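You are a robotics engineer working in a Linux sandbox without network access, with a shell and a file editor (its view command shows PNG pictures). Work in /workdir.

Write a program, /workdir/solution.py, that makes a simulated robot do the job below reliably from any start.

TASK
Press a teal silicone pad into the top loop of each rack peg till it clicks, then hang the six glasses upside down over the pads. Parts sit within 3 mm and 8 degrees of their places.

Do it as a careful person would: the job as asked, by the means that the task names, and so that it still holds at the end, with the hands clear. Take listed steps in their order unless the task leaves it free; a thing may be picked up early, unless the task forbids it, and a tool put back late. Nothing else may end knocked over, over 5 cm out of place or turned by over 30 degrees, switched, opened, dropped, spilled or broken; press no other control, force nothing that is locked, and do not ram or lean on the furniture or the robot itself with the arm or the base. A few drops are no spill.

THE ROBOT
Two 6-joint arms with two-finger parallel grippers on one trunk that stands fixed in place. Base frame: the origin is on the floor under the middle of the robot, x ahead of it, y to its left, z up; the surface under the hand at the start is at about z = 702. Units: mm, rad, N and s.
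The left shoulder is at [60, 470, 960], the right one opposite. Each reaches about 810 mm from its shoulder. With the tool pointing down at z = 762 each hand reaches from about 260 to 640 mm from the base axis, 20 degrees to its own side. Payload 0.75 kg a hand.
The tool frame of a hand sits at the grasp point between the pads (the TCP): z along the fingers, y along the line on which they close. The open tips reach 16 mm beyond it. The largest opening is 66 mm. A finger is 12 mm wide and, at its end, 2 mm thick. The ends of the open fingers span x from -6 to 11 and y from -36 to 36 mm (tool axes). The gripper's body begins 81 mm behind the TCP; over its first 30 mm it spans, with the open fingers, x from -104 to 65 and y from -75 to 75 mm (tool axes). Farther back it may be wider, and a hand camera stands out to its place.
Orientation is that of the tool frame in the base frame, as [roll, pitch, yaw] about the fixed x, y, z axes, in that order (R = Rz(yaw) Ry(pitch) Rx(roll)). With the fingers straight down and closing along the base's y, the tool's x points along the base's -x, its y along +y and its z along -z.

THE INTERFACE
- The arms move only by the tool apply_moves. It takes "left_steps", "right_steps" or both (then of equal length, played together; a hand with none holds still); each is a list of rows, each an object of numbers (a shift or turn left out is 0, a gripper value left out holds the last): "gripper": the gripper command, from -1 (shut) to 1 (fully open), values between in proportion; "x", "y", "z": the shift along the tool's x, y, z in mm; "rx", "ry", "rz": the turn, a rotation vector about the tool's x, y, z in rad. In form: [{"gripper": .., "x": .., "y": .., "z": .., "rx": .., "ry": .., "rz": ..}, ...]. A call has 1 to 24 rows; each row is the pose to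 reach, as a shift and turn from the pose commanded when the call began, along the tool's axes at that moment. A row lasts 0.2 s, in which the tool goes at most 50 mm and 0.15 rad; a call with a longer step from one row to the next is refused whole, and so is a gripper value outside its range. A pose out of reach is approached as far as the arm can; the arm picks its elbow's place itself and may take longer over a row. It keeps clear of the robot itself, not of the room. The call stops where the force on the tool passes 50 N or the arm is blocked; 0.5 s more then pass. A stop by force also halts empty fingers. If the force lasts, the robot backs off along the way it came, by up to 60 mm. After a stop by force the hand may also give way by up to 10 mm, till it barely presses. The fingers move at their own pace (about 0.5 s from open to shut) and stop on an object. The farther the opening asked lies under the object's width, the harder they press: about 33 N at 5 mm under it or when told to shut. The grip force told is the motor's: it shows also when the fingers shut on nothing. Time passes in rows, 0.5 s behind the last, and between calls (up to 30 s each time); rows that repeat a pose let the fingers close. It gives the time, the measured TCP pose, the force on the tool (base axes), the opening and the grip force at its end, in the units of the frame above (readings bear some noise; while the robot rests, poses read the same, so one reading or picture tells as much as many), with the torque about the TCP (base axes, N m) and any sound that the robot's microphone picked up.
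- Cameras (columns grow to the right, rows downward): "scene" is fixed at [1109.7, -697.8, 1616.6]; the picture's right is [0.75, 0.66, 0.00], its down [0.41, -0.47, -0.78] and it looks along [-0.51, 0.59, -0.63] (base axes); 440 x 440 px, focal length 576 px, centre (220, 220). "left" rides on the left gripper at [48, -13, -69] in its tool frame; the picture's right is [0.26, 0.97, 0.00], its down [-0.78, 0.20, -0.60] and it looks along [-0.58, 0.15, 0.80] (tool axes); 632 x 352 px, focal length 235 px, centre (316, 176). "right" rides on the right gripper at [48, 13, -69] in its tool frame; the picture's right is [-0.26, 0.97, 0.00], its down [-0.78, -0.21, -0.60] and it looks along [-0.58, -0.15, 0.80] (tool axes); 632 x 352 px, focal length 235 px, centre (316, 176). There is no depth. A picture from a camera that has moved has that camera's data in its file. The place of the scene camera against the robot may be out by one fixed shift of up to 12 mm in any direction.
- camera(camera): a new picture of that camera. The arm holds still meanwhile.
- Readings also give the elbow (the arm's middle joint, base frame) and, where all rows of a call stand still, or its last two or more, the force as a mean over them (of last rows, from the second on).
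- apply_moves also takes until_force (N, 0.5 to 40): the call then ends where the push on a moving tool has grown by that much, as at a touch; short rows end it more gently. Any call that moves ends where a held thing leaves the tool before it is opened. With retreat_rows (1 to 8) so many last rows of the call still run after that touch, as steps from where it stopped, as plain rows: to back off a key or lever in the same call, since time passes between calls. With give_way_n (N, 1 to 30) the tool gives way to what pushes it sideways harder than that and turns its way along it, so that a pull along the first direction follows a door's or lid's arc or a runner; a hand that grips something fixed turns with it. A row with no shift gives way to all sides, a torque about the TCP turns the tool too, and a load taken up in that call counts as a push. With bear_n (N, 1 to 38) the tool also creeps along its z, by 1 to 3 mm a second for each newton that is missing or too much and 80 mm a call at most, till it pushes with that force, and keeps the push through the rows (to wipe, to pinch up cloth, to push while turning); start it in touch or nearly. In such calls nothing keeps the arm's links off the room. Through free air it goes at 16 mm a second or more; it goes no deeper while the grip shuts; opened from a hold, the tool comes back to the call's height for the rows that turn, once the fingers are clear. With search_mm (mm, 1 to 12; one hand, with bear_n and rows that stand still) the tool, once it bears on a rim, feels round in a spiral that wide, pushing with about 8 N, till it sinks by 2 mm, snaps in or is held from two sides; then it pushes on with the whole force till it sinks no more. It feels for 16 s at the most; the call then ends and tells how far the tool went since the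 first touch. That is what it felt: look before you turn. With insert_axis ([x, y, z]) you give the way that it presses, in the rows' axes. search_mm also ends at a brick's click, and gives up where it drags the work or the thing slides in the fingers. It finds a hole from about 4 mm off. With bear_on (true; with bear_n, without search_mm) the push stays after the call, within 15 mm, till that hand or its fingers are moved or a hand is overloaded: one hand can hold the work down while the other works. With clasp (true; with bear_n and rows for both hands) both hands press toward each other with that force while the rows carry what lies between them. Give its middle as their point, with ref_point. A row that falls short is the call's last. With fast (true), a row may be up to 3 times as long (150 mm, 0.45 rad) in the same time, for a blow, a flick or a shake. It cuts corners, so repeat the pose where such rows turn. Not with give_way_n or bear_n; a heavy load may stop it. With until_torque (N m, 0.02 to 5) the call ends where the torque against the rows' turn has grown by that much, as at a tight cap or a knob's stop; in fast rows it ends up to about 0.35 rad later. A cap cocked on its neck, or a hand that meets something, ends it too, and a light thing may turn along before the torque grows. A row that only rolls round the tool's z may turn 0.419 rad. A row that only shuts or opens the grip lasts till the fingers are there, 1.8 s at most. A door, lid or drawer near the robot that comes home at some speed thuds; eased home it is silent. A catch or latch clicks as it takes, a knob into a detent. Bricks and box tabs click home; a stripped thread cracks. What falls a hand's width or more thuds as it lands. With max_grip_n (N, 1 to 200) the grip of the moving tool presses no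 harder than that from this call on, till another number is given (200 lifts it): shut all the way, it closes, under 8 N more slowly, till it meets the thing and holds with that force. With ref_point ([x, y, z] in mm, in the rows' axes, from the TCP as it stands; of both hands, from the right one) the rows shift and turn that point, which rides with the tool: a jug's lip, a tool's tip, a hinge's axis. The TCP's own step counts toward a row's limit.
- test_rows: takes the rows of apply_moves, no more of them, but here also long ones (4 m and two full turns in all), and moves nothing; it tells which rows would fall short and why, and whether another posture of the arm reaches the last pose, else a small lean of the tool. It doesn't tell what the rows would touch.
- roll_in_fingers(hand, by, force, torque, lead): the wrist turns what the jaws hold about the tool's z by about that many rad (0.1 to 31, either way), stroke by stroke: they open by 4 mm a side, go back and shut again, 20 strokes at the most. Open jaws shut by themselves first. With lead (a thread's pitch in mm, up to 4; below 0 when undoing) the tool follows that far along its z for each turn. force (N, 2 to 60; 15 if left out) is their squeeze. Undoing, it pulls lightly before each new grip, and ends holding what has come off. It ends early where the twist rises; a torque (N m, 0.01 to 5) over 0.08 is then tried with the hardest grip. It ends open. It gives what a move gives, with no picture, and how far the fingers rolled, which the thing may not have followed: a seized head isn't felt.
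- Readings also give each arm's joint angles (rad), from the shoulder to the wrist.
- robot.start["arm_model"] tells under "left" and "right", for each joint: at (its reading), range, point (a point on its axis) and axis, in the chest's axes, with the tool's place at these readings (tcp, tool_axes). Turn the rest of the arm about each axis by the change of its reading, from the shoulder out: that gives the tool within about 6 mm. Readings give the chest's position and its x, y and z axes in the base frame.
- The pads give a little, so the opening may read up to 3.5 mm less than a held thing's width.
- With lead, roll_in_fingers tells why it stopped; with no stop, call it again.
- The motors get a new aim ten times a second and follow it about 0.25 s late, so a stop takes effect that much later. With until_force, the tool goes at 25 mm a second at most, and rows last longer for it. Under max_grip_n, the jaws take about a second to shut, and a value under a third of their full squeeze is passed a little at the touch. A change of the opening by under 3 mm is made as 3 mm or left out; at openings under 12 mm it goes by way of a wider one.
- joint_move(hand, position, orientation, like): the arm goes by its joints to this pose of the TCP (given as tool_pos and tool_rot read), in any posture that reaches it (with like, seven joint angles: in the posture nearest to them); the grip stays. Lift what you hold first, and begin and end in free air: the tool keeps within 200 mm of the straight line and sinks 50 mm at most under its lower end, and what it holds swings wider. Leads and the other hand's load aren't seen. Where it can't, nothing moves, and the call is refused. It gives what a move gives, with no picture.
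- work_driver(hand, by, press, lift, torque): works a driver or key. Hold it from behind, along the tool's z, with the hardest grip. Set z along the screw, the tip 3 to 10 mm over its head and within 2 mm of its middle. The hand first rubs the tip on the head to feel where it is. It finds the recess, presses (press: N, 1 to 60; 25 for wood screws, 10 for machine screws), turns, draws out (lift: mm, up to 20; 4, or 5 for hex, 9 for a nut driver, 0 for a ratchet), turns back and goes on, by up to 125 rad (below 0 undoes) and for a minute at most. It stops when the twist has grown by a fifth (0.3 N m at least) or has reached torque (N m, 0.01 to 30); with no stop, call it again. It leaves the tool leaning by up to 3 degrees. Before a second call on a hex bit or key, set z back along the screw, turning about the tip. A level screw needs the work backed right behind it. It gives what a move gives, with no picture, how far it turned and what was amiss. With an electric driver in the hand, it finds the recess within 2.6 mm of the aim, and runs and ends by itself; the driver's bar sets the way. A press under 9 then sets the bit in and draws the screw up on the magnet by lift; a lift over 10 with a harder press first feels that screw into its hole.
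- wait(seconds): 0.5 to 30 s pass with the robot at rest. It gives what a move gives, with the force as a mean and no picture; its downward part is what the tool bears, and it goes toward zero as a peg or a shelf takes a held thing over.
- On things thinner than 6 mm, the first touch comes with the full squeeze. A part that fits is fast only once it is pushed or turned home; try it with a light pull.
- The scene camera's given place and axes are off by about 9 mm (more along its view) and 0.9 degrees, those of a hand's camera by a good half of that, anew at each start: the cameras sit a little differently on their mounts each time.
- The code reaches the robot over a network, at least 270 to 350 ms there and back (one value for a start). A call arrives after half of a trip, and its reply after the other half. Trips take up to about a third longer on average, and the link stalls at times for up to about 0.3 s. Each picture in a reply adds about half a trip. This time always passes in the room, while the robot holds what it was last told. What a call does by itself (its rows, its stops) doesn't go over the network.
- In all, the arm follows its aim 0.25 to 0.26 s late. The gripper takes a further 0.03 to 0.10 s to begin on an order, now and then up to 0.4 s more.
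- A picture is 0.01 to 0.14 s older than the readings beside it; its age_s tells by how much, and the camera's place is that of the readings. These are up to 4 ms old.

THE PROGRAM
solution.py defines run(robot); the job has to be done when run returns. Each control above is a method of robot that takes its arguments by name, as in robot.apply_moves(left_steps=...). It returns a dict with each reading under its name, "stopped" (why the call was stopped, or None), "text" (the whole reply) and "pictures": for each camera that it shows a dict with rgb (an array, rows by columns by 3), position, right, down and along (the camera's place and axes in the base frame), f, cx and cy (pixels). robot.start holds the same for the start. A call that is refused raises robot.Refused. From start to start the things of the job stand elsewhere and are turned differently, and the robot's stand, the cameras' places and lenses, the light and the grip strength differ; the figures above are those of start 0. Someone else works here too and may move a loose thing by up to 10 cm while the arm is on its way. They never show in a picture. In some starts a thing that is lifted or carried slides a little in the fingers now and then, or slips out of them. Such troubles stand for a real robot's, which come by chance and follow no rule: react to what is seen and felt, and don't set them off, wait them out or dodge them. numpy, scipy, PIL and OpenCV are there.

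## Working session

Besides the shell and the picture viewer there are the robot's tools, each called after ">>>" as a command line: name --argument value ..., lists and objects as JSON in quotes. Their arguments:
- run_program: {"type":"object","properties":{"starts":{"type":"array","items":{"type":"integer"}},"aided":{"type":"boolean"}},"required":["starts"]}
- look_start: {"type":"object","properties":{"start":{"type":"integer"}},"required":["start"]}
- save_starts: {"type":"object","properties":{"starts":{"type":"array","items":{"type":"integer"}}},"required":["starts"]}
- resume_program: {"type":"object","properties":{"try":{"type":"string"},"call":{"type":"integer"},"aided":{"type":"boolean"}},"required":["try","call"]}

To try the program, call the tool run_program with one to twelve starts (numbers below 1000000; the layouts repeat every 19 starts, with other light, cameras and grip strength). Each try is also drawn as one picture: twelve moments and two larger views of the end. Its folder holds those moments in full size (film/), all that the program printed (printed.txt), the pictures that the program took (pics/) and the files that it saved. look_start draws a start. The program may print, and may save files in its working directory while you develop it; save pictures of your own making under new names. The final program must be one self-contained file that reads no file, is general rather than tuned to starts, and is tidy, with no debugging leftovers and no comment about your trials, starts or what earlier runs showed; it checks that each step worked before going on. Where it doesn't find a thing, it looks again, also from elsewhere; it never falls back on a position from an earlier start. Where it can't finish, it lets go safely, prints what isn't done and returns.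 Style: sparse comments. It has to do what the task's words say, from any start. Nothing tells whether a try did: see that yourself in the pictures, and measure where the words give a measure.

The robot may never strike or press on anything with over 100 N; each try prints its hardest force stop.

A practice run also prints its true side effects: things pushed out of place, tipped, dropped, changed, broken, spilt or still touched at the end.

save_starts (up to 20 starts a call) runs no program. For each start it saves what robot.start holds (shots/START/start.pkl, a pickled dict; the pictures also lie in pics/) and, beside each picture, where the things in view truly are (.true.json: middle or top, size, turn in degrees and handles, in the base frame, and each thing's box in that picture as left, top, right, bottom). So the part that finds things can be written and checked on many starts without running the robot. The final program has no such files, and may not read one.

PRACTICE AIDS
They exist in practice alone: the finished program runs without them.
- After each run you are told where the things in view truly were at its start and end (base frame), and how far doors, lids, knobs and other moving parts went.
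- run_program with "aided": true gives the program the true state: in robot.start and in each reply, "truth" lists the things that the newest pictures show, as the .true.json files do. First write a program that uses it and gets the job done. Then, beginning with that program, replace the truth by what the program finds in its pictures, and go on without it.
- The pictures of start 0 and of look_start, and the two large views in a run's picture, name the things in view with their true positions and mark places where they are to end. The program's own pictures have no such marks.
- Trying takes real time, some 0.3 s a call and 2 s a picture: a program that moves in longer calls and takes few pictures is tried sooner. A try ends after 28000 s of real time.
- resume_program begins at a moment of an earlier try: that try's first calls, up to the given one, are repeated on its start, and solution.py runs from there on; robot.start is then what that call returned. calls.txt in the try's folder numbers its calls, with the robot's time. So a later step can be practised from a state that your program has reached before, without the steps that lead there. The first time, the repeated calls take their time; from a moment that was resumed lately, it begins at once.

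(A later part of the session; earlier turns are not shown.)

```bash
cd /workdir && cat src/k_glasses.py
```

```text
# ---- Handling glasses. They are wider than the fingertips open, so the left hand takes them by the wall, and the
# right hand by the foot, slantwise and deep between its fingers, where these stand farther apart.

PEG_ORDER = (1, 4, 0, 2, 3, 5)
PINCH_HEIGHT = 94.0
FOOT_HOLD = shift([-19.4, 0, -32]) @ turn(1, -25 * DEG) @ shift(-11 * Z)


def rim_grips(cell, spot):
    """Tool poses that pinch an upright glass's wall, and how far each of them leans along it, camera up."""
    spin, lean, flip = grid(SPINS[::2], np.array([0, 18, 30, 40, 50, 60]) * DEG, [np.pi / 2, -np.pi / 2]).T
    wall = shift(spot) @ turn(2, spin) @ shift(cell.size * np.array([39.6, 0, PINCH_HEIGHT])) @ turn(1, np.pi + 0.07)
    inset = np.c_[np.full(len(lean), -1.5), 0 * lean, 6 * np.sin(lean) - 4]
    return wall @ turn(2, flip) @ turn(1, lean) @ shift(inset), lean


def find_rim(cell, arm, spot, least):
    """Where a hand's camera sees a glass stand, near a spot, or None."""
    view = arm.look()
    found = spot_glasses([view], spot - 110, spot + 110, cell.table, cell.size, 0.75, 0)
    LOG('  rim', spot, [(f[0] - spot, round(float(f[1]), 2)) for f in found[:2]])
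    KEEP('rim', view=view, guess=shift(spot), size=cell.size, table=cell.table)
    return next((other for other, score in found if score > least and nearest(other, cell.glasses) > 50), None)


def go_over_glass(cell, spot):
    """Brings a hand over a glass. Returns its arm and the tool pose that pinches the glass's wall."""
    tools, lean = rim_grips(cell, spot)
    for arm in (cell.left, cell.right):
        grip = cell.choose_low(arm, tools, 30, 50 * lean)
        if grip is not None:
            LOG('glass', spot, arm.side, 'lean', angle_between(grip[:3, 2], -Z) / DEG)
            cell.travel(arm, shift(60 * Z) @ grip, width=OPEN)
            return arm, grip
    raise Failed("a glass stands where no hand can get at it")


def take_glass(cell, index):
    """Lifts a glass by its wall. Returns the arm that holds it."""
    spot = cell.glasses.pop(index)
    for _ in range(3):
        arm, grip = go_over_glass(cell, spot)
        seen = find_rim(cell, arm, spot, 0.27)
        if seen is None:
            raise Failed("a glass isn't where it was seen")
        moved, spot = seen - spot, seen
        if norm(moved) < 12:
            break
    else:
        raise Failed("a glass isn't made out")
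    grip = shift(moved) @ grip
    TRUE('embossed', spot + 52 * Z)
    with arm.dip():
        for height in (32, 1.5):
            arm.line(shift(height * Z) @ grip, speed=50, width=30)
            seen = find_rim(cell, arm, spot, 0.2)
            if seen is not None and norm(seen - spot) > 8:
                raise Failed("a glass has moved")
        arm.settle(grip, (2.5, 1.2, 2))
        arm.glass = inv(arm.tool) @ shift(spot)
        arm.glass[1, 3] = place(inv(grip), spot)[1]
        arm.grip(0)
    LOG('  pinch', arm.width)
    if arm.width < 1.2:
        raise Failed("a glass wasn't gripped")
    return arm


def plan_handover(cell, held):
    """Where the left hand offers the glass, level under its fingers and low, and how the right hand comes at it."""
    left, right, pinch = cell.left, cell.right, heading_of(inv(held)[:3, 3])
    x, y, heading, dip, spin = grid([280, 320, 370], [0, 60, 120], [70, 90, 110], [-15, 0, 15], SPINS[::3]).T
    for up in (170, 205, 250, 320, 400):
        offers = pose(aim(heading * DEG, dip * DEG, np.pi - pinch), np.c_[x, y, np.full(len(x), cell.table + up)])
        poses = [(right, offers @ turn(2, spin) @ shift(-back * Z) @ inv(FOOT_HOLD)) for back in (0, 50, 100)]
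        poses.append((left, offers @ inv(held)))
        ease = np.min([arm.leeway(tools) for arm, tools in poses], 0)
        twisted = np.nan_to_num(np.abs(right.inverse(poses[0][1])[:, [3, 5]]).sum(1))
        order = np.argsort(0.03 * twisted - np.minimum(ease, 0.45))[:(ease > 0.3).sum()]
        for some in np.array_split(order, 8):
            room = np.min([cell.room(arm, tools[some]) for arm, tools in poses], 0)
            for best in some[room > 35]:
                LOG('handover', x[best], y[best], up, heading[best], dip[best], ease[best], left.inverse(poses[3][1][best]), right.inverse(poses[0][1][best]))
                return offers[best], spin[best]
    raise Failed("there is no room to hand a glass over")


def find_foot(cell, glass):
    """Comes at an offered glass along its axis, looking as it goes. Returns the glass's pose."""
    arm, views = cell.right, []
    for back in (100, 70, 35):
        arm.line(glass @ shift(-back * Z) @ inv(FOOT_HOLD), speed=60)
        views.append(arm.look())
        KEEP('offer', view=views[-1], guess=glass, size=cell.size)
        for share in (back / 90, 0.35):
            spread = share * np.array([0.06, 0.06, 0.001, 3, 3, 3])
            glass, quality = fit_glass(views, glass, spread, cell.size, pivot=PINCH_HEIGHT)
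        LOG('  foot', back, untwist(inv(arm.tool @ FOOT_HOLD @ shift(back * Z)) @ glass) * [57, 57, 57, 1, 1, 1], quality)
        if quality < 0.36:
            raise Failed("an offered glass isn't made out")
    return glass


def grip_foot(cell, glass):
    arm = cell.right
    for back in (16, 0):
        tool = glass @ shift(-back * Z) @ inv(FOOT_HOLD)
        arm.line(tool, speed=30)
        arm.settle(tool, (1.6, 1, 1.6 + back / 8), FOOT_HOLD)
    LOG('  at', untwist(inv(arm.tool @ FOOT_HOLD) @ glass) * [57, 57, 57, 1, 1, 1])
    if not 55 < arm.grip(0) < OPEN - 0.8:
        LOG('  width', arm.width)
        arm.release(OPEN)
        raise Failed("the right hand doesn't get hold of a glass")
    arm.glass = FOOT_HOLD


def hand_over(cell):
    left, right = cell.left, cell.right
    offer, spin = plan_handover(cell, left.glass)
    cell.travel(left, offer @ inv(left.glass))
    LOG('  offered', left.width)
    glass, cell.at_work = left.tool @ left.glass @ turn(2, spin), None
    cell.travel(right, glass @ shift(-100 * Z) @ inv(FOOT_HOLD), width=OPEN)
    with right.dip(-glass[:3, 2]):
        grip_foot(cell, find_foot(cell, glass))
        left.release(24)
    cell.at_work = left.side


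def check_glass(cell, view):
    arm = cell.right
    seen, quality = fit_glass([view], arm.tool @ arm.glass, (0.015, 0.04, 0.001, 2, 0.3, 1), cell.size)
    LOG('  held', untwist(inv(arm.tool @ FOOT_HOLD) @ seen) * [57, 57, 57, 1, 1, 1], quality, arm.width)
    KEEP('ingrip', view=view, guess=arm.tool @ arm.glass, size=cell.size, spread=(0.015, 0.04, 0.001, 2, 0.3, 1))
    if arm.width < 50:
        raise Failed("a glass has left the right hand")
    arm.glass = inv(arm.tool) @ seen
    return seen


def go_over_peg(cell, peg, hold, height):
    """Brings the right hand over a peg, a little outward, where the fingertips can pass the rack's handle.
    Returns how the glass will hang, in the rack's frame."""
    arm, (x, y, _) = cell.right, LOOPS[peg]
    places = cell.hanging(peg) @ turn(2, np.pi * (x > 0) + SPINS / 4)
    tools = cell.rack @ places @ inv(hold)
    room = cell.room(arm, tools, points=cell.obstacles(arm, but=peg))
    best = cell.choose(arm, tools, room, 8 * np.abs(SPINS / 4) - 5 * np.clip(room, -3, 12), least=-3)
    if best is None:
        raise Failed("a peg is out of reach")
    LOG('hang', peg, SPINS[best] / 4 / DEG, room[best], arm.leeway(tools[best]))
    cell.travel(arm, cell.rack @ shift([7 * np.sign(x), 0.035 * y, height]) @ places[best] @ inv(hold), OPEN)
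    return places[best]


def let_go_at(cell, peg, glass):
    arm = cell.right
    arm.rise(3, speed=20)
    arm.settle(shift(1.8 * Z) @ glass @ shift(cell.drift) @ inv(arm.glass), (0.6, 0.6, 1), arm.glass)
    LOG('  drop', (inv(glass) @ arm.tool @ arm.glass)[:3, 3], cell.drift[:2])
    cell.hung[peg] = np.inf
    arm.release(OPEN)
    arm.rise(35, speed=40)


def centre_glass(cell, peg, glass, limits):
    """From just above a peg, takes its glass up again and again till it is no farther off its pad than the limit.
    Returns the pose that it should have."""
    arm = cell.right
    for limit in limits + (np.inf,):
        view = arm.look()
        KEEP('hung', view=view, guess=glass, size=cell.size, spread=(0.02, 0.02, 0.001, 2, 2, 2))
        seen, quality = fit_hung_glass(view, glass, cell.size)
        off = pad_under(view, seen, cell.size) if quality > 0.35 else None
        LOG('  hung', seen[:3, 3] - glass[:3, 3], seen[:2, 2] / DEG, quality, 'off', None if off is None else off @ seen[:3, :2])
        CHECK(peg, seen, off)
        if off is None and peg in cell.hung:
            raise Failed("a hung glass isn't made out")
        if off is None:
            break
        if cell.hung.get(peg) == np.inf:
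            cell.drift = np.clip(cell.drift + 0.5 * np.clip(off @ seen[:3, :3], -3, 3), -3, 3)
        cell.hung[peg], glass = norm(off), pose(glass, seen[:3, 3] + off)
        if norm(off) < limit:
            break
        cell.regrips += 1
        grip_foot(cell, seen)
        del cell.hung[peg]
        check_glass(cell, arm.look())
        let_go_at(cell, peg, glass)
    return glass


def hang_glass(cell, peg):
    """Hangs the glass in the right hand over a pad."""
    arm = cell.right
    for _ in range(3):
        held, hanging = arm.glass, go_over_peg(cell, peg, arm.glass, 120)
        view = arm.look()
        check_glass(cell, view)
        if norm((arm.glass - held)[:3, 3]) < 2.5:
            break
    goal = cell.sight_rack(arm, view) @ hanging
    with arm.dip():
        entered, past_handle = shift(np.outer([-40, -78], Z)) @ arm.tool
        arm.line(entered, speed=50)
        if arm.tool[2, 3] > entered[2, 3] + 8:
            raise Failed("a glass catches on the way to its pad")
        arm.line(past_handle, shift(12 * Z) @ goal @ inv(arm.glass), speed=70)
        arm.lower(goal @ inv(arm.glass))
        LOG('  down', (arm.tool @ arm.glass)[:3, 3] - goal[:3, 3], (arm.forward(arm.goal) @ arm.glass)[2, 3] - goal[2, 3], arm.force)
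        view = arm.look()
        glass = check_glass(cell, view)
        off = pad_under(view, glass, cell.size)
        LOG('  off', off)
        arm.relax()
        if norm((glass - goal)[:3, 3]) > 10:
            raise Failed("a glass doesn't come to rest on its pad")
        goal = goal if off is None else pose(goal, glass[:3, 3] + off)
        let_go_at(cell, peg, goal)
        goal = centre_glass(cell, peg, goal, (1.5, 1.5, 1.7, 1.9, 2.1))
    LOG('  nudged', (goal - cell.rack @ hanging)[:2, 3])
    if norm((goal - cell.rack @ hanging)[:2, 3]) > 4:
        cell.seek_rack()


def inspect_peg(cell, peg):
    """Centres the glass on a peg if need be. Tells whether there is one."""
    hanging = go_over_peg(cell, peg, FOOT_HOLD, 120)
    with cell.right.dip():
        cell.right.rise(-82)
        centre_glass(cell, peg, cell.rack @ hanging, (2.1, 2.0, 2.2, 2.5))
    return peg in cell.hung
```

```bash
cd /workdir && cat src/l_fallen.py src/z_run.py src/f_glass.py debug.py
```

```text
# ---- Glasses that have slipped and fallen

def plan_raising(cell, glass):
    """An arm and its tool poses: down before a lying glass's mouth, in over its wall, and up with it till it stands."""
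    spot, share = np.r_[place(glass, GLASS_HEIGHT / 2 * Z)[:2], cell.table + 4], np.linspace(0, 1, 7)[:, None]
    rising = tipped_glass(spot, heading_of(glass[:3, 2]) + share * SPINS[9::9], LYING * (1 - share), cell.size)
    coming = np.array([shift(110 * Z) @ glass @ shift(29 * Z), glass @ shift(29 * Z), glass])
    stages, grips = np.vstack([np.broadcast_to(coming[:, None], rising[:3].shape), rising]), rim_grips(cell, 0 * Z)[0]
    tools = (stages[:, :, None] @ grips[place(glass @ grips, TIP)[:, 2] > cell.table + 22]).reshape(10, -1, 4, 4)
    for arm in (cell.left, cell.right):
        steady = (np.abs(np.diff(arm.inverse(tools), axis=0)) < 0.9).all((0, 2))
        ways = tools[:, steady & (arm.leeway(tools).min(0) > 0.1)]
        room = np.min([cell.room(arm, stage, 30) for stage in ways], 0)
        if (room > 6).any():
            merit = np.minimum(room, 25) - 15 * ways[:, :, 2, 2].max(0) - 2 * np.ptp(arm.inverse(ways), 0).sum(1)
            return arm, ways[:, np.argmax(np.where(room > 6, merit, -np.inf))]
    return None


def raise_glass(cell, arm, tools):
    LOG('raise', arm.side, angle_between(tools[:, :3, 2], -Z) / DEG)
    cell.travel(arm, tools[0], width=30)
    with arm.dip():
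        with suppress(Failed):
            arm.line(*tools[1:3], speed=45)
            if arm.grip(0) > 1.2:
                arm.line(*tools[3:], speed=60)
                arm.lower(shift(-2 * Z) @ tools[-1])
            else:
                arm.line(tools[1], speed=45)
        LOG('  raised', arm.width)
        arm.release(30)


def pull_glass(cell, glass):
    """Draws a lying glass along foot first, with the open fingers set astride it."""
    flip, lean = grid([0, np.pi], np.arange(-45, 46, 15) * DEG).T
    top, pull = shift(place(glass, 20 * Z) + 22 * Z), shift(glass[:3, 2] * [-90, -90, 0])
    tools = top @ turn(2, heading_of(glass[:3, 2]) + flip) @ turn(1, np.pi + lean) @ shift(-TIP)
    for arm in (cell.left, cell.right):
        room = np.min([cell.room(arm, move @ tools, 60) for move in (shift(60 * Z), np.eye(4), pull)], 0)
        best = cell.choose(arm, tools, room, 100 * np.abs(lean))
        if best is not None and off_rack(cell.rack, (pull @ glass)[:3, 3]) > 30:
            LOG('pull', arm.side, lean[best] / DEG)
            cell.travel(arm, shift(60 * Z) @ tools[best], width=55 * cell.size)
            with arm.dip():
                arm.line(shift(8 * Z) @ tools[best], speed=50)
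                arm.lower(shift(4 * Z) @ tools[best])
                return arm.line(pull @ shift(-3 * Z) @ arm.forward(arm.goal), speed=30, loaded=True)
    raise Failed("a glass lies where no hand can get at it")


def take_upturned_glass(cell, glass):
    arm = cell.right
    tool = cell.choose_low(arm, glass @ turn(2, SPINS) @ inv(FOOT_HOLD), OPEN)
    if tool is None:
        raise Failed("a glass stands where no hand can get at it")
    cell.travel(arm, shift(100 * Z) @ tool, width=OPEN)
    with arm.dip():
        grip_foot(cell, find_foot(cell, tool @ FOOT_HOLD))


def retrieve_glass(cell, glass):
    """Takes a glass that is upside down; stands one up that lies on its side, or else draws it into the open."""
    if glass[2, 2] < -0.5:
        take_upturned_glass(cell, glass)
    elif plan := plan_raising(cell, glass):
        raise_glass(cell, *plan)
    else:
        pull_glass(cell, glass)
# ---- The job

def hang_next_glass(cell, failures):
    free = [peg for peg in PEG_ORDER if peg not in cell.hung]
    if not free:
        cell.regrips = 0
        return all(inspect_peg(cell, peg) for peg in PEG_ORDER) and not cell.regrips
    if cell.right.glass is None:
        if failures and inspect_peg(cell, free[0]):  # a glass that slipped may have fallen onto its peg
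            return False
        fetch_glass(cell, failures)
    if cell.right.glass is not None:
        hang_glass(cell, free[0])
    return False


def fetch_glass(cell, failures):
    """Gets a glass into the right hand, or else a step nearer to that."""
    if cell.glasses:
        arm = take_glass(cell, np.argsort(nearest(cell.glasses, SHOULDER["left"]))[failures % len(cell.glasses)])
        if arm is cell.left and angle_between(arm.tool[:3, 2], -Z) < 24 * DEG:
            hand_over(cell)
        else:
            set_aside(cell, arm)
    elif failures and cell.fallen:
        retrieve_glass(cell, cell.fallen.pop(failures % len(cell.fallen)))
    else:
        raise Failed("a glass wasn't found")


def empty_hands(cell, keep_glass=False):
    for arm in cell.arms.values():
        if arm.width < 1.2:
            arm.pad = arm.glass = None
        if arm.pad is not None or arm.glass is not None and not (keep_glass and arm.holds_foot):
            set_aside(cell, arm)


def recover(cell):
    near = cell.arms[cell.at_work or "right"].tool[:3, 3]
    empty_hands(cell, keep_glass=True)
    with suppress(Failed):
        cell.seek_rack()
    if cell.right.glass is None:
        cell.survey(near=near)


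def persist(cell, step):
    """Repeats a step till it reports the end. After a failure the table is looked over anew."""
    failures = 0
    for _ in range(40):
        SAVE(cell, step.__name__)
        try:
            if failures:
                recover(cell)
            if step(cell, failures):
                return
            failures = 0
        except Failed as reason:
            LOG('FAILED', reason)
            failures += 1
            if failures > 6:
                raise
    raise Failed("the work doesn't come to an end")


def fill_rack(cell, views):
    cell.survey(views)
    for step in (clear_way, bring_rack, fit_next_pad, hang_next_glass):
        persist(cell, step)


def park(cell):
    for arm in cell.arms.values():
        cell.travel(arm, rest_pose(arm))


def succeeds(stage, *arguments):
    try:
        stage(*arguments)
    except Failed as reason:
        print("Broke off a step:", reason)
        return False
    return True


def work(cell):
    """The rack is drawn near to be filled. Things that it hems in there can be got at once it is back in its place."""
    first_views, cell.home = cell.calibrate(), cell.rack
    LOG(gauge(cell))
    for views in (first_views, []):
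        filled = succeeds(fill_rack, cell, views)
        persist(cell, return_rack)
        if filled:
            break


def run(robot):
    cell = Cell(robot)
    succeeds(work, cell)
    succeeds(park, cell)
    LOG('END', np.array(list(cell.hung.values())))
    FINAL()
    missing = {"pads aren't in": 6 - len(cell.padded), "glasses aren't hung": 6 - len(cell.hung),
               "glasses may hang off the middle of their pads": sum(off > 3 for off in cell.hung.values())}
    for what, count in missing.items():
        if count:
            print(f"Not done: {count} {what}")
    if cell.home is not None and apart(cell.home, cell.rack) > 47:
        print("Not done: the rack isn't back in its place")
# ---- Glasses: the origin is the middle of the foot, z points to the mouth

GLASS_HEIGHT, GLASS_RIM, GLASS_BASE = 104.0, 40.3, 11.0
LYING = 86.5 * DEG


def wall_radius(height):
    return 34.2 + 0.067 * height


def line_field(image, sigma):
    """Rows that give, times (1, cos 2a, sin 2a), how clearly a dark line with its normal at angle a passes a pixel."""
    soft = blur(np.log(image + 12), sigma)
    xx, xy, yy = (cv2.Sobel(soft, cv2.CV_32F, i, 2 - i) * sigma ** 2 / 4 for i in (2, 1, 0))
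    return np.dstack([xx + yy, xx - yy, 2 * xy]) / (2 * np.sqrt(xx ** 2 + 2 * xy ** 2 + yy ** 2) + 0.03)[..., None]


def rim_votes(view, corner, shape, step, radius):
    """For a level grid of places: how well a rim there shows in this view, and how much of it isn't hidden."""
    local = inv(view.camera) @ np.c_[[0, step, 0, 0], [step, 0, 0, 0], np.r_[corner, 1]]
    warp = np.c_[FOCAL * np.eye(3)[:, :2], np.r_[CENTRE, 1]] @ local[:3]
    flat, shown = (cv2.warpPerspective(image, warp, shape[::-1], flags=cv2.INTER_LINEAR | cv2.WARP_INVERSE_MAP)
                   for image in (grey(view.rgb), np.float32(~view.hidden)))
    rows, columns = np.ogrid[:shape[0], :shape[1]]
    x, y, height = (view.camera[:3, 3] - corner) / step
    shown *= (np.hypot(rows - x, columns - y) < 1.6 * height) & (warp[2, 0] * columns + warp[2, 1] * rows > -warp[2, 2])
    shown = cv2.erode(shown, np.ones((5, 5)))
    field = line_field(flat, 1.5 / step) * shown[..., None]
    rows, columns = np.mgrid[-1:1:(2 * int(radius / step) + 5) * 1j, -1:1:(2 * int(radius / step) + 5) * 1j]
    band = np.maximum(1 - np.abs(np.hypot(rows, columns) * (len(rows) // 2) - radius / step), 0)
    band, angle = band / band.sum(), 2 * np.arctan2(rows, columns)
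    votes = sum(cv2.filter2D(field[..., i], -1, band * wave) for i, wave in enumerate((1, np.cos(angle), np.sin(angle))))
    return votes, cv2.filter2D(shown, -1, band)


def spot_glasses(views, low, high, table, size, step=1.5, slack=3.0):
    """Feet of upright glasses between two corners on the table, with their scores, the clearest first."""
    corner, shape = np.r_[low[:2], table + size * (GLASS_HEIGHT - 1)], tuple(np.int32(np.subtract(high, low)[:2] / step))
    votes, shown = 0, 0.3
    for view in views:
        more, seen = rim_votes(view, corner, shape, step, size * GLASS_RIM)
        votes = votes + seen * cv2.dilate(more, np.ones((2 * int(slack / step) + 1,) * 2))
        shown = shown + seen ** 2
    score = blur(votes / shown, 0.5 + slack / step / 2)
    peaks = np.argwhere((score == ndimage.maximum_filter(score, int(100 / step))) & (score > 0.15))
    found = [(np.r_[corner[:2] + step * peak, table], score[tuple(peak)]) for peak in peaks]
    return sorted(found, key=lambda f: -f[1])


def edge_field(rgb):
    """Rows that give, times (cos 2a, sin 2a), how clearly an edge with its normal at angle a passes a pixel."""
    soft = blur(np.log(grey(rgb) + 12), 0.7)
    x, y = (cv2.Scharr(soft, cv2.CV_32F, i, 1 - i) / 32 for i in (1, 0))
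    return np.dstack([x * x - y * y, 2 * x * y]) / (blur(x * x + y * y, 1.2) + 0.02 ** 2)[..., None]


def glass_lines(eye):
    """Rows of point, tangent and weight: the star under the foot, the foot's edge and the outline as seen from eye."""
    def wall(angles, heights):
        return np.c_[np.cos(angles) * wall_radius(heights), np.sin(angles) * wall_radius(heights), heights]

    rows = [np.c_[ring(r, 3.5, 2 * r), ring(1, 0, 2 * r), [0.5] * (2 * r)] for r in (5, 8, 11, 14, 18)]
    rows.append(np.c_[ring(34.75, 5.25, 120), np.cross(Z, ring(1, 0, 120)), np.ones(120)])
    half = np.arccos(np.clip(wall_radius(eye[2]) / norm(eye[:2]), -1, 1))
    if half > 0.4:
        angles = heading_of(eye) + np.linspace(-half, half, 30)
        rim = wall(angles, np.full(30, GLASS_HEIGHT))
        rows.append(np.c_[rim, unit(np.cross(Z, rim)), np.ones(30)])
        for side in (wall(angle, np.linspace(12, 100, 20)) for angle in angles[[0, -1]]):
            rows.append(np.c_[side, unit(np.gradient(side, axis=0)), np.full(20, 0.7)])
    return np.vstack(rows)


def fit_glass(views, guess, spread, size, pivot=0.0):
    """Fits a glass that is seen from its foot's side, and may have tilted about a point so far up its axis.
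    Returns its pose and how well its lines show."""
    def posed(steps):
        return guess @ shift(pivot * Z) @ twist(steps) @ shift(-pivot * Z)

    def score(steps, sigma):
        total, shown = -0.5 * norm(steps / spread) ** 2, 20
        for camera, edges, lines in seen:
            pixels, normals = across(inv(posed(steps)) @ camera, size * lines[:, :3], lines[:, 3:6])
            field, (x, y) = sample(blur(edges, sigma), pixels), np.moveaxis(normals, -1, 0)
            weights = in_view(pixels) * lines[:, 6]
            total = total + ((field[..., 0] * (x * x - y * y) + field[..., 1] * 2 * x * y) * weights).sum(1)
            shown = shown + weights.sum(1)
        return total, shown

    seen = [(v.camera, edge_field(v.rgb), glass_lines(place(inv(guess), v.camera[:3, 3]) / size)) for v in views]
    step = search([lambda d, s=s: score(d, s)[0] for s in (3, 2.5, 2, 1.5, 1.2, 1, 1, 1)], spread, 400)
    return posed(step), np.divide(*score(step[None], 1))[0]


def fit_hung_glass(view, guess, size):
    rough, _ = fit_glass([view], guess, (0.001, 0.001, 0.001, 9, 9, 0.1), size)
    fits = [fit_glass([view], first, (0.008, 0.008, 0.001, 2, 2, 1), size)
            for first in (guess, shift(-1.5 * Z) @ rough, shift(2 * Z) @ rough)]
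    return max(fits, key=lambda fit: fit[1])


def pad_under(view, glass, size):
    """The way from a glass's axis to the pad that shows through its foot, or None."""
    camera, colour = inv(glass) @ view.camera, teal(view.rgb)
    foot = project(camera, np.vstack([ring(r, 10.2, 3 * r) for r in range(2, 29, 2)]))
    low, high = np.percentile(sample(colour, foot[None]), (20, 88))
    colour = blur(np.float32(np.clip(4 * (colour - low) / max(high - low, 0.12) - 2, -1, 1)), 1)
    offsets = grid(np.arange(-14, 14, 0.35), np.arange(-14, 14, 0.35), [0])
    rings = size * np.vstack([ring(r, 10.2, 40) for r in range(14, 20)])
    inner, outer = np.split(project(camera, offsets[:, None] + rings), 2, 1)
    shown = in_view(inner) & in_view(outer)
    score = ((sample(colour, inner) - sample(colour, outer)) * shown).sum(1) / (2 * shown.sum(1) + 10)
    LOG('   under', score.max()) if score.max() < 0.5 else 0
    return glass[:3, :3] @ offsets[score > 0.95 * score.max()].mean(0) if score.max() > 0.3 else None


def grain(view):
    """Near 1 where the picture shows a fine colourless pattern such as a glass's, near -1 elsewhere."""
    corners = cv2.cornerMinEigenVal(blur(np.log(grey(view.rgb) + 25), 0.7), 3)
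    rough, colour = blur(np.sqrt(np.maximum(corners, 1e-9)), 1), blur(balanced(view.rgb), 2)
    level = np.log2(rough / np.percentile(rough[~view.hidden], 40)) - 1.8
    return np.float32(np.clip(np.minimum(level, 3 - 20 * np.ptp(colour, 2) / (colour.max(2) + 20)), -1, 1) * ~view.hidden)


def tipped_glass(spot, heading, tilt, size):
    """A glass that touches the table, with its middle over a spot."""
    half = size * GLASS_HEIGHT / 2
    middle = spot + np.multiply.outer(half * np.abs(np.cos(tilt)) + size * wall_radius(0) * np.sin(tilt), Z)
    return shift(middle) @ turn(2, heading) @ turn(1, tilt) @ shift(-half * Z)


def spot_grainy(views, table):
    """Spots on the table over which all views show a fine pattern, the clearest first."""
    spots, total, shown = grid(np.arange(190, 830, 10), np.arange(-500, 750, 10), [table]), 0, 10
    for view in views:
        pixels = project(view.camera, spots[:, None] + np.vstack([ring(15, 60, 4), ring(30, 38, 12)]))
        near = norm((spots - view.camera[:3, 3])[:, None, :2]) < 330
        weights = in_view(pixels) * near * sample(np.float32(~view.hidden), pixels)
        total, shown = total + (sample(grain(view), pixels) * weights).sum(1), shown + weights.sum(1)
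    score = (total / shown).reshape(64, -1)
    score = np.where(score == ndimage.maximum_filter(score, 11), score, 0).ravel()
    LOG('  grainy', np.c_[spots[:, :2], score][np.argsort(-score)[:(score > 0.1).sum()]].round(2).tolist())
    return spots[np.argsort(-score)[:(score > 0.15).sum()]]


def fit_fallen_glass(view, spot, size):
    """Fits a glass on its side or upside down. Returns its spot, its pose and how well its outline holds the grain."""
    image, outline = grain(view), size * np.vstack([ring(wall_radius(h) + 2, h, 24) for h in (-1, GLASS_HEIGHT + 1)])

    def contrast(glass):
        hull = cv2.convexHull(np.int32(project(inv(glass) @ view.camera, outline)))
        inside = cv2.fillConvexPoly(np.zeros(image.shape, np.uint8), hull, 1)
        return cv2.mean(image, inside)[0] - cv2.mean(image, cv2.dilate(inside, np.ones((15, 15))) - inside)[0] / 3

    def fit(heading, tilt):
        def posed(steps):
            return tipped_glass(spot + steps * [1, 1, 0], heading + steps[..., 2], tilt, size)

        step = search([lambda steps: np.array([contrast(glass) for glass in posed(steps)])] * 7, (14, 14, 0.5), 200)
        return spot + step * [1, 1, 0], posed(step), contrast(posed(step))

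    fits = [fit(heading, LYING) for heading in SPINS[::18]] + [fit(0, np.pi)]
    LOG('  lying', *[np.r_[f[0][:2], heading_of(f[1][:3, 2]) / DEG, f[2]] for f in fits])
    return max(fits, key=lambda f: f[2])
import pickle as _pk, os as _os
np.set_printoptions(precision=2,suppress=True,linewidth=200)
_S=dict(n=0,t=0,last=None,robot=None,quiet=False)
def LOG(*a):
    if len(a)==1 and a[0] is None: return
    if _S['quiet']: return
    a=[round(float(v),2) if isinstance(v,(float,np.floating)) else v for v in a]
    if _S['robot'] is None: print(*a); return
    with open('log.txt','a') as f: print('%d %.0f'%(_S['n'],_S['t']),*a,file=f)
def KEEP(tag,**k):
    if _S['robot'] is None: return
    with open('keep.pkl','ab') as f: _pk.dump(dict({a:tuple(b) if isinstance(b,View) else b for a,b in k.items()},tag=tag,n=_S['n'],truth=things(),W=_S.get('W')),f)
def SAVE(cell,tag=''):
    robots={s:a.robot for s,a in cell.arms.items()}
    for a in cell.arms.values(): a.robot=None
    n=_S['n']; _pk.dump(dict(vars(cell),arms={s:vars(a) for s,a in cell.arms.items()},left=0,right=0,estimate={k:v for k,v in vars(cell.estimate).items() if k!='arms'},_W=_S.get('W')),open('state_%d.pkl'%n,'wb')); LOG('SAVED',n,tag)
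    for s,a in cell.arms.items(): a.robot=robots[s]
def LOAD(robot,folder,n,cls=None):
    d=_pk.load(open('/workdir/runs/%s/state_%d.pkl'%(folder,n),'rb')); _S['n']=n; robot.start=robot.wait(seconds=.5); cell=(cls or Cell)(robot)
    for s,a in cell.arms.items(): vars(a).update(d['arms'][s],robot=robot); a.read(robot.start)
    vars(cell.estimate).update(d['estimate']); _S['W']=d['_W']
    vars(cell).update({k:v for k,v in d.items() if k not in ('arms','left','right','estimate','_W')}); cell.random=np.random.default_rng(1) if 'random' not in d else cell.random; return cell
def gauge(cell):
    t=_S['robot'].start.get('truth')
    if not t: return
    t=_S['rack'][0]; _S['W']=cell.rack@inv(pose(turn(2,(t['yaw']+90)*DEG),(*t['centre'][:2],t['foot_top_z'][0]))); LOG('gauge',_S['W'][:3,3],heading_of(_S['W'][:3,0])/DEG,'size',t['size'][0]/2.62)
def things(name=''):
    t=(_S['last'] or {}).get('truth') or []; t=t['things'] if isinstance(t,dict) else t
    return [x for x in t if name in x['name']]
def TRUE(name,near,tag=''):
    L=things(name)
    if L:
        W=_S.get('W',np.eye(4)); t=min(L,key=lambda t:norm(place(W,t['centre'])-near)); LOG('  true',tag,name,t['centre'],'est-true',near-place(W,t['centre']),'tilt',t['tilt'],'yaw',t.get('yaw')); return t
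def kept(folder):
    out=[]
    with open(folder+'/keep.pkl','rb') as f:
        while True:
            try: out.append(_pk.load(f))
            except EOFError: return out
class Spy:
    def __init__(s,r): s._r=r; s.start=r.start; s.Refused=r.Refused; _S['robot']=s; _S['last']=r.start
    def __getattr__(s,k):
        def f(**kw):
            _S['n']+=1; r=getattr(s._r,k)(**kw); _S['t']=r.get('time',_S['t'])
            if r.get('pictures'):
                _S['last']=r; _S['rack']=things('glass rack') or _S.get('rack'); _S['pads']=(_S.get('pads',[])+[t['centre'] for t in things('silicone') if t['centre'][2]>850])
            if k=='apply_moves' and _S.get('trace'):
                with open('trace.pkl','ab') as f: _pk.dump((_S['n'],kw,{a:b for a,b in r.items() if a not in('pictures','truth','text')}),f)
            if r.get('stopped') or r.get('heard'): LOG('  !',r.get('stopped'),r.get('heard'))
            for key in r:
                if 'reach' in key: LOG('  !',key,r[key])
            return r
        return f
if 'run' in globals():
    _run=run
    def run(robot): _run(Spy(robot))
VERBOSE=False
def draw(rgb,uv,box=None,k=2,gamma=.7,r=1.):
    x0,y0,x1,y1=box or (0,0,rgb.shape[1],rgb.shape[0])
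    im=cv2.warpAffine((255*(rgb/255.)**gamma).astype(np.uint8),np.array([[k,0,(.5-x0)*k-.5],[0,k,(.5-y0)*k-.5]],float),(int((x1-x0)*k),int((y1-y0)*k)),flags=cv2.INTER_CUBIC)
    for U,c in zip(uv if isinstance(uv,list) else [uv],((255,0,0),(0,255,0),(0,120,255),(255,255,0))):
        for u in U.reshape(-1,2): cv2.circle(im,tuple(np.round(((u-[x0,y0]+.5)*k-.5)*16).clip(-99999,99999).astype(int).tolist()),int(16*r),c,-1,cv2.LINE_AA,4)
    return im
def CHECK(peg,seen,off):
    G=things('embossed'); W=_S.get('W')
    if not G or W is None or not _S.get('pads'): return
    g=min(G,key=lambda t:norm((place(W,t['centre'])-seen[:3,3])[:2])); p=min(_S['pads'][::-1],key=lambda p:round(norm(np.subtract(p,g['centre'])[:2])/30))
    d=(W[:3,:3]@np.subtract(p,g['centre'])*[1,1,0])@seen[:3,:2]
    LOG('  TRUEOFF',peg,d,'err',None if off is None else off@seen[:3,:2]-d,'tilt',g['tilt'],'rack',[(*t['centre'][:2],t['yaw']) for t in things('glass rack')])
def FINAL():
    r=_S['robot']
    if not _S.get('W') is not None: return
    T={}
    for cam in ('scene','right','left'):
        r.camera(camera=cam)
        for t in things(): T[t['name'],tuple(t['centre'])]=t
    G=np.array([t['centre'] for t in T.values() if 'emboss' in t['name'] and t['centre'][2]>800]); R=[t for t in T.values() if t['name']=='glass rack'] or _S.get('rack')
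    if len(G)<6 or not R: return LOG('FINAL',len(G),R)
    R=R[0]; best=None
    for yaw in R['yaw']+90+np.linspace(-.6,.6,7):
        g=place(inv(pose(turn(2,yaw*DEG),R['centre'])),G); L=LOOPS*R['size'][0]/262
        d=(g[np.argmin(norm((g[None]-L[:,None])[...,:2]),1)]-L)[:,:2]
        if best is None or (d**2).sum()<(best**2).sum(): best=d
    LOG('FINAL',best.round(1).tolist(),'max',norm(best).max(),'tilts',sorted(t['tilt'] for t in T.values() if 'emboss' in t['name'])[0])
def OFFS(tag='',cams=('scene',)):
    r=_S['robot']; T={}
    if r is None or _S.get('W') is None: return
    for cam in cams:
        r.camera(camera=cam)
        for t in things(): T[t['name'],tuple(t['centre'])]=t
    GL=[t for t in T.values() if 'emboss' in t['name'] and t['centre'][2]>790]; G=np.array([t['centre'] for t in GL]); R=[t for t in T.values() if t['name']=='glass rack']
    if not len(G) or not R: return LOG('OFFS',tag,len(G),R)
    R=R[0]; best=None; L=LOOPS*R['size'][0]/262
    for yaw in R['yaw']+90+np.linspace(-.5,.5,7):
        g=place(inv(pose(turn(2,yaw*DEG),R['centre'])),G); k=np.argmin(norm((g[:,None]-L[None])[...,:2]),1)
        d=(g-L[k])[np.argsort(k),:2]
        if best is None or (d**2).sum()<(best**2).sum(): best=d
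    LOG('OFFS',tag,R['centre'],R['yaw'],R['tilt'],'mean',best.mean(0),best.round(0).astype(int).tolist(),min(t['tilt'] for t in GL))
```

```bash
cd /workdir && cat t/e32.py t/st.py t/o42.py; cat build.py ed.py L F P
```

```text
FROM=('099_start101',713)
def _run(robot):
    cell=LOAD(robot,*FROM); arm=cell.right; arm.glass=FOOT_HOLD; cell.glasses=[]; cell.at_work='left'
    f0=arm.follow
    def probe():
        v=arm.look(); seen,q=fit_glass([v],arm.tool@arm.glass,(.03,.06,.001,2,.3,1.5),cell.size); arm.glass=inv(arm.tool)@seen
        LOG('q',arm.q,'g in glass',-(arm.tool@FOOT_HOLD)[2,:3],'w',arm.width,untwist(inv(FOOT_HOLD)@arm.glass)*[57,57,57,1,1,1],q)
    def follow(path,loaded=False,rest=2,width=None):
        for i in range(0,len(path),3):
            f0(path[i:i+3]); probe()
    arm.follow=follow; probe(); r=robot.wait(seconds=1); LOG(r['right_grip_force'],r['right_force'])
    succeeds(go_over_peg,cell,3,FOOT_HOLD,120)
import sys; sys.path.insert(0,'/workdir'); sys.path.insert(0,'/workdir/t')
from o14 import *
def state(folder,n):
    d=pickle.load(open('/workdir/runs/%s/state_%d.pkl'%(folder,n),'rb')); c=fake(0)
    for s,a in c.arms.items(): vars(a).update(d['arms'][s])
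    vars(c.estimate).update(d['estimate']); vars(c).update({k:v for k,v in d.items() if k not in ('arms','left','right','estimate','_W')})
    if c.way is not None: c.home=c.way[0]
    return c
from st import *
def pick(c,i):
    spot=c.pads.pop(i); pad=resting_pad(c,spot,0,0); arm,grip=go_over_pad(c,pad); arm.line(grip)
    arm.pad=inv(arm.tool)@pose(turn(2,heading_of(arm.tool[:3,1])-np.pi/2),spot); arm.width=31; arm.rise(60); return arm
def pickg(c,i):
    spot=c.glasses.pop(i); arm,grip=go_over_glass(c,spot); arm.glass=inv(grip)@shift(spot); arm.width=4; return arm
rng=np.random.default_rng(int(sys.argv[1]))
for s in range(19):
    c=fake(s); c.home=c.rack; out=[]; t0=time.time()
    try:
      while True:
        c.way=plan_slide(c)
        pads=[i for i,p in enumerate(c.pads) if not pad_can_stay(c.way,p)]; pads.sort(key=lambda i: norm(c.pads[i]-SHOULDER['right']))
        gl=[i for i,p in enumerate(c.glasses) if in_the_way(c.way,p,60)]
        if gl: set_aside(c,pickg(c,gl[0])); out.append('G')
        elif pads: set_aside(c,pick(c,pads[0])); out.append('p')
        else: break
      c.estimate.put(c.way[-1]@twist(rng.normal(0,[0,0,.04,6,6,0]))); c.right.q=c.right.inverse(rest_pose(c.right))
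      while c.pads and len(out)<40:
        at=c.pads[0][:2].round(); arm=pick(c,0); out.append('%d'%(angle_between(arm.tool[:3,2],-Z)/DEG+.5))
        if arm is c.left or angle_between(arm.tool[:3,2],-Z)>20*DEG: out.append(at); set_aside(c,arm); continue
        peg=len(c.padded); tools=shift(c.seat(peg))@turn(2,SPINS)@inv(arm.pad)
        tool=c.choose_low(arm,c.rack@tools,44,150*np.maximum(np.abs(tools[:,1,1]),.7)); out.append('(%.1f %d)'%(abs((inv(c.rack)@tool)[1,1]),c.room(arm,tool[None],44)[0])); c.travel(arm,shift(60*Z)@tool); arm.pad=None; arm.width=46; c.padded.add(peg)
      while c.glasses:
        arm=pickg(c,np.argmin(nearest(c.glasses,SHOULDER['left']))); out.append('g%d'%(angle_between(arm.tool[:3,2],-Z)/DEG+.5))
        if arm is c.right or angle_between(arm.tool[:3,2],-Z)>24*DEG: set_aside(c,arm)
        arm.glass=None
    except Failed as e: out.append(e)
    print(s,*out,'%.0fs'%(time.time()-t0),flush=True)
"""build.py [test.py]: joins src/*.py (and a test) into solution.py; 'final' strips the LOG lines"""
import glob,sys,re
final='final' in sys.argv
parts=[open(f).read().rstrip('\n') for f in sorted(glob.glob('/workdir/src/*.py'))]
txt='\n\n\n'.join(parts)+'\n'
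if final:
    txt=''.join(l for l in txt.splitlines(True) if not re.match(r'\s*(LOG|KEEP|TRUE|SAVE|CHECK|FINAL)\(',l))
else:
    txt+='\n\n'+open('/workdir/debug.py').read()
    open('/workdir/lib.py','w').write(txt)
    for a in sys.argv[1:]: txt+='\n\n'+open(a).read()
open('/workdir/solution.py','w').write(txt)
compile(txt,'solution.py','exec')
import ast,builtins,dis,types
code=compile(txt,'s','exec'); G={}; exec(code,G)
def walk(c):
    for i in dis.get_instructions(c):
        if i.opname=='LOAD_GLOBAL' and i.argval not in G and not hasattr(builtins,i.argval): print('UNDEFINED',i.argval,'in',c.co_name)
    for k in c.co_consts:
        if isinstance(k,types.CodeType): walk(k)
walk(code)
src=''.join(l for l in '\n'.join(parts).splitlines(True) if not re.match(r'\s*(LOG|KEEP|TRUE|SAVE|CHECK|FINAL)\(',l))
for n in set(re.findall(r'def (\w+)',src))|set(re.findall(r'\b[A-Z][A-Z_]+\b',src)):
    if len(re.findall(r'\b%s\b'%n,src))<2 and n!='run' and 'cv2.'+n not in src: print('UNUSED',n)
attrs=set(re.findall(r'\b(?:cell|arm|self|left|right|estimate)\.(\w+)',src))
for a in attrs:
    if not re.search(r'def %s\b|self\.%s\b[^\n(]*=|    %s = '%(a,a,a),src): print('ATTR?',a)
def sub(f,*pairs):
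    f='/workdir/'+f; s=open(f).read()
    for a,b in pairs:
        assert a in s,(f,a); s=s.replace(a,b)
    open(f,'w').write(s)
def cut(f,a,b,new):
    f='/workdir/'+f; s=open(f).read(); i=s.index(a); j=s.index(b,i+1) if b else len(s)
    open(f,'w').write(s[:i]+new+s[j:])
#!/bin/bash
# L [run-prefix] : log without sightings
d=$(ls -d /workdir/runs/${1}* | tail -1); echo $d; grep -v ' sight \|SAVED' $d/log.txt | sed 's/  */ /g; s/\[ /[/g; s/array//g' | cut -c1-170; tail -3 $d/printed.txt
#!/bin/bash
# F run : failures and ends of each start
for d in /workdir/runs/${1}*; do echo "== $(basename $d)"; grep 'FAILED\|END\| ! \|slide: off' $d/log.txt | grep -v 'None snap' | sed 's/  */ /g; s/\[ /[/g; s/(the readings.*//; s/hand out of reach, approached as far as the arm can/OOR/' | cut -c1-140; done
#!/usr/bin/env python3
import sys,glob,os
d='/workdir/runs/'+sys.argv[1]
calls=[int(l.split()[0]) for l in open(d+'/calls.txt') if 'camera' in l]
pics=sorted([p for p in glob.glob(d+'/pics/*.png') if not os.path.basename(p).startswith('000')],key=lambda p:int(os.path.basename(p).split('_')[0]))
m=dict(zip(calls[::-1],pics[::-1]))
if '-' in sys.argv[2]:
    a,b=map(int,sys.argv[2].split('-')); print(*[m[c] for c in calls if a<=c<=b and c in m])
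else: print(*[m[int(c)] for c in sys.argv[2:]])
```

```bash
cd /workdir && ./L 099_start9 | awk '$1>=535 && $1<=700' | cut -c1-200; grep -n "def set_aside" -A48 src/*.py | cut -d- -f3- | cut -c1-130
```

```text
536 1167 drop [0.23 0.41 -2.4 ] [0.27 0.05]
539 1171 hung [0.29 0.3 0.47] [0.41 0.17] 0.55 off [0.33 -0.44]
539 1171 TRUEOFF 2 [0.95 -0.3 ] err [-0.63 -0.14] tilt 180 rack [(397.0, -232.0, -137.0)]
540 1175 nudged [-1.52 0.16]
540 1175 glass [707. 176.5 713.68] left lean 30.24
544 1186 rim [707. 176.5 713.68] [(([1. , 0.25, -2.48]), 0.57)]
544 1186 true embossed [708.0, 176.0, 764.0] est-true [1.21 -1.67 -2.48] tilt 0 yaw 45.0
546 1189 rim [708. 176.75 711.21] [(([-0.5, -0.5, 0. ]), 0.5)]
548 1192 rim [708. 176.75 711.21] [(([-0.5, -0.5, 0. ]), 0.43)]
556 1206 pinch 6.0
556 1206 aside [412. 213. 711.21] lean 29.7
557 1208 ! stopped in row 5 (left hand): the held thing left the tool; the commanded pose is now the measured one None
557 1208 FAILED the left arm was stopped in row 5 (left hand): the held thing left the tool; the commanded pose is now the measured one
561 1218 by pads [0. 0. -0.53 1.13 1.84 0. ] [0.82]
561 1218 true glass rack [397.0, -232.0, 826.0] est-true [0.25 0.9 -1.95] tilt 0 yaw -137.0
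607 1316 grainy [[450.0, -250.0, 0.35], [340.0, -180.0, 0.23], [630.0, 40.0, 0.16], [710.0, 310.0, 0.11]]
607 1316 survey 18 pads [] glasses [[640.0, 40.0]]
607 1316 hang 3 -23.75 5.05 0.66
611 1329 hung [-20.68 -12.55 -1.48] [-0.86 0.18] 0.12 off None
611 1329 TRUEOFF 3 [-0.39 -0.92] err None tilt 180 rack [(397.0, -232.0, -137.0)]
612 1333 glass [639.5 40. 711.23] left lean 40.17
617 1346 rim [639.5 40. 711.23] [(([0.25, 1. , 0. ]), 0.51), (([-72.5, -6.5, 0. ]), 0.16)]
617 1346 true embossed [639.0, 39.0, 764.0] est-true [1.66 -0.27 -2.45] tilt 0 yaw 82.0
619 1349 rim [639.75 41. 711.23] [(([-0.5 , 0.25, 0. ]), 0.51)]
621 1352 rim [639.75 41. 711.23] [(([-0.5, -0.5, 0. ]), 0.51)]
626 1362 pinch 8.4
626 1362 aside [412. 48. 711.23] lean 40.78
627 1364 ! stopped in row 5 (left hand): the held thing left the tool; the commanded pose is now the measured one None
627 1364 FAILED the left arm was stopped in row 5 (left hand): the held thing left the tool; the commanded pose is now the measured one
631 1373 by pads [0. 0. -0.2 2.72 1.09 0. ] [0.85]
631 1373 true glass rack [397.0, -232.0, 826.0] est-true [0.34 -0.14 -1.92] tilt 0 yaw -137.0
682 1488 grainy [[470.0, -230.0, 0.46], [340.0, -180.0, 0.37], [570.0, -30.0, 0.22], [380.0, -340.0, 0.18], [700.0, 350.0, 0.12]]
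686 1497 lying [542.29 -52.68 -134.9 0.39] [541.88 -53.12 -134.94 0.4 ] [559.44 -36.24 -135.82 0.29] [564.67 -51.53 106.22 0.16] [559.43 -35.59 -10.76 0.07]
686 1497 survey 18 pads [] glasses []
686 1497 hang 3 -23.75 5.05 0.67
690 1509 hung [-15.89 -14.51 2.42] [-0.41 -0.83] 0.18 off None
690 1509 TRUEOFF 3 [-0.39 -0.92] err None tilt 180 rack [(397.0, -232.0, -137.0)]
691 1512 FAILED a glass wasn't found
694 1519 by pads [0. 0. -0.43 1.99 2.01 0. ] [0.81]
694 1519 true glass rack [397.0, -232.0, 826.0] est-true [0.52 1.08 -1.89] tilt 0 yaw -137.0
src/i_pads.py:44:def set_aside(cell, arm):
    """Sets what the hand holds on a free spot next to the robot, off the rack's way."""
    places, things = (glass_places, cell.glasses) if arm.pad is None else (pad_places, cell.pads)
    width = np.clip(arm.width + 17, 30, OPEN)
    for spot, tools in places(cell, arm):
        tool = cell.choose_low(arm, tools, width)
        if tool is not None:
            LOG('aside', spot, 'lean', angle_between(tool[:3, 2], -Z) / DEG)
            cell.travel(arm, shift(60 * Z) @ tool)
            with arm.dip():
                arm.line(shift(6 * Z) @ tool, speed=70)
                arm.line(shift(-1.5 * Z) @ tool, speed=15)
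                arm.release(width)
            return things.append(spot)
    raise Failed("there is no free place on the table")


# ---- Handling pads. One that has fallen over is righted by quarter turns, from one steep lean to the other.

STEEP = 41 * DEG


def resting_pad(cell, spot, heading, tilt):
    height = cell.table + cell.size * np.interp(abs(tilt), (0, np.pi / 2, np.pi), (10, 16.75, 6))
    return shift([*spot[:2], height]) @ turn(2, heading) @ turn(1, tilt) @ shift(6 * cell.size * Z)


def find_pad(cell, view, spot):
    """The pose of a pad on the table, upright, on its edge or upside down, and how well it fits."""
    def fit(heading, tilt, spread=(0.002, 0.002, 0.002, 4, 4, 0.3)):
        return fit_pad(view, resting_pad(cell, spot, heading, tilt), spread, cell.size)

    seen, quality = fit(0, 0)
    if quality < 0.6:
        return max((fit(heading, np.pi / 2, (0.3, 0.002, 0.002, 0.3, 4, 4)) for heading in SPINS[::9]),
                   key=lambda f: f[1])
    return fit(0, np.pi) if shows_plug(view, seen, cell.size) else (seen, quality)


def cap_grips(cell, pad, spin, lean):
    middle = np.maximum(place(pad, -6 * cell.size * Z), (-np.inf, -np.inf, cell.table + 8))
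    return shift(middle) @ turn(2, spin) @ turn(1, np.pi + lean) @ shift(3 * Z - TIP)


def go_over_pad(cell, pad):
    """Brings a hand over a pad. Returns its arm and the tool pose that takes the pad across its cap."""
    spins = SPINS[::2] if abs(pad[2, 2]) > 0.5 else heading_of(pad[:3, 2]) + np.array([0, np.pi])
    leans = [0, STEEP] + ([15 * DEG, -15 * DEG, 30 * DEG] if pad[2, 2] > 0.5 else [])
    tools = cap_grips(cell, pad, *grid(spins, leans).T)
```

```bash
cd /workdir && grep -ah -A6 " glass \[" runs/09[4-9]*/log.txt | grep -a "lean\|pinch" | sed 's/  */ /g' | awk '/lean/{l=$NF; s=$(NF-2)} /pinch/{print s, l, $NF}' | sort -k2,2n | awk '{k=int($2+0.5); a[$1" "k]=a[$1" "k]" "$3} END{for(k in a) print k":"a[k]}' | sort -k2,2n
```

```text
left 4: 2.4 2.4 2.4 2.5 2.5 2.5 2.5 2.5 2.5 2.5 2.5 2.5 2.6 2.6 2.6 2.6 2.6 2.6 2.7 2.7 2.8 2.8 2.8 2.8 2.8 2.8 2.8 2.9 2.9 2.9 3.0 3.0 3.1 3.1 3.2 3.2 3.2 3.2 3.2 3.2 3.2 3.2 3.3 3.3 3.3 3.3 3.4 3.4 3.4 3.4 3.5 3.5 3.5 3.6 3.6 3.6 3.6 3.6 3.6 3.6 3.6 3.6 3.6 3.6 3.6 3.6 3.6 3.6 3.7 3.7 3.7 3.8 3.8 3.8 3.8 3.8 3.8 3.8 3.8 3.8 3.8 3.8 3.9 3.9 3.9 3.9 3.9 3.9 3.9 3.9 4.0 4.0 4.0 4.0
left 18: 3.5 4.0 4.8
left 30: 5.3 5.6 5.7 6.0
left 40: 7.6 7.9 8.4
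left 50: 4.6 7.4
```

```bash
cd /workdir && for d in runs/0[6-9]*; do grep -a " glass \[.*lean\|pinch\|left the tool\|  aside \| aside \|handover" $d/log.txt 2>/dev/null | sed 's/  */ /g' | awk -v d=$(basename $d) '/ glass \[/{ if(o!="" && l>10) print o; l=$NF; o=d" "$1" "$(NF-2)" lean "l} /pinch/{o=o" w="$NF} /aside/{if(o!="")o=o" aside"} /handover/{o=o" ho"} /!.*left the tool/{if(o!="")o=o" SLIP@"$1" "$8} END{if(o!="" && l>10) print o}'; done; grep -a "grip_force\|grip force" runs/099_start9/calls.txt | head -3; sed -n 556,558p runs/099_start9/calls.txt | cut -c1-600
```

```text
063_start0 647 701.3] lean 50.12 w=8.7 aside
063_start14 725 698.49] lean 30.24 w=6.0 aside
063_start17 606 713.73] lean 18.43 w=4.5 ho
063_start17 648 713.73] lean 30.24 w=5.6 aside
067_start0 637 left lean 50.12 w=7.7 aside
067_start11 686 left lean 30.24 w=5.4 aside
067_start5 542 left lean 18.43 w=3.8 ho
067_start8 565 left lean 30.24 w=4.9 aside
068_start12 564 left lean 40.17 w=5.8 aside
068_start16 585 left lean 30.24 w=5.6 aside
068_start18 590 left lean 18.43 w=4.9 ho
068_start18 807 left lean 18.43 w=4.7 ho
068_start20 598 left lean 18.43 w=3.6 ho
068_start20 639 left lean 40.17 w=7.9 aside
068_start32 616 left lean 18.43 w=3.8 ho
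094_start14 582 left lean 30.24 w=5.7 aside
094_start20 493 left lean 18.43 w=4.0 ho
094_start20 540 left lean 40.17 w=7.9 aside
094_start25 622 left lean 50.12 w=7.4 aside
094_start3 573 left lean 18.43 w=4.8 ho
099_start100 605 left lean 18.43 w=3.5 ho
099_start101 691 left lean 50.12 w=4.6 aside
099_start103 789 left lean 30.24 w=5.3 aside
099_start106 540 left lean 30.24 w=5.6 aside
099_start107 640 left lean 40.17 w=7.6 aside
099_start13 657 left lean 18.43 SLIP@668 (left
099_start9 540 left lean 30.24 w=6.0 aside SLIP@557 (left
099_start9 612 left lean 40.17 w=8.4 aside SLIP@627 (left
556 1206.1 s apply_moves
557 1207.9 s apply_moves
558 1212.2 s apply_moves
```

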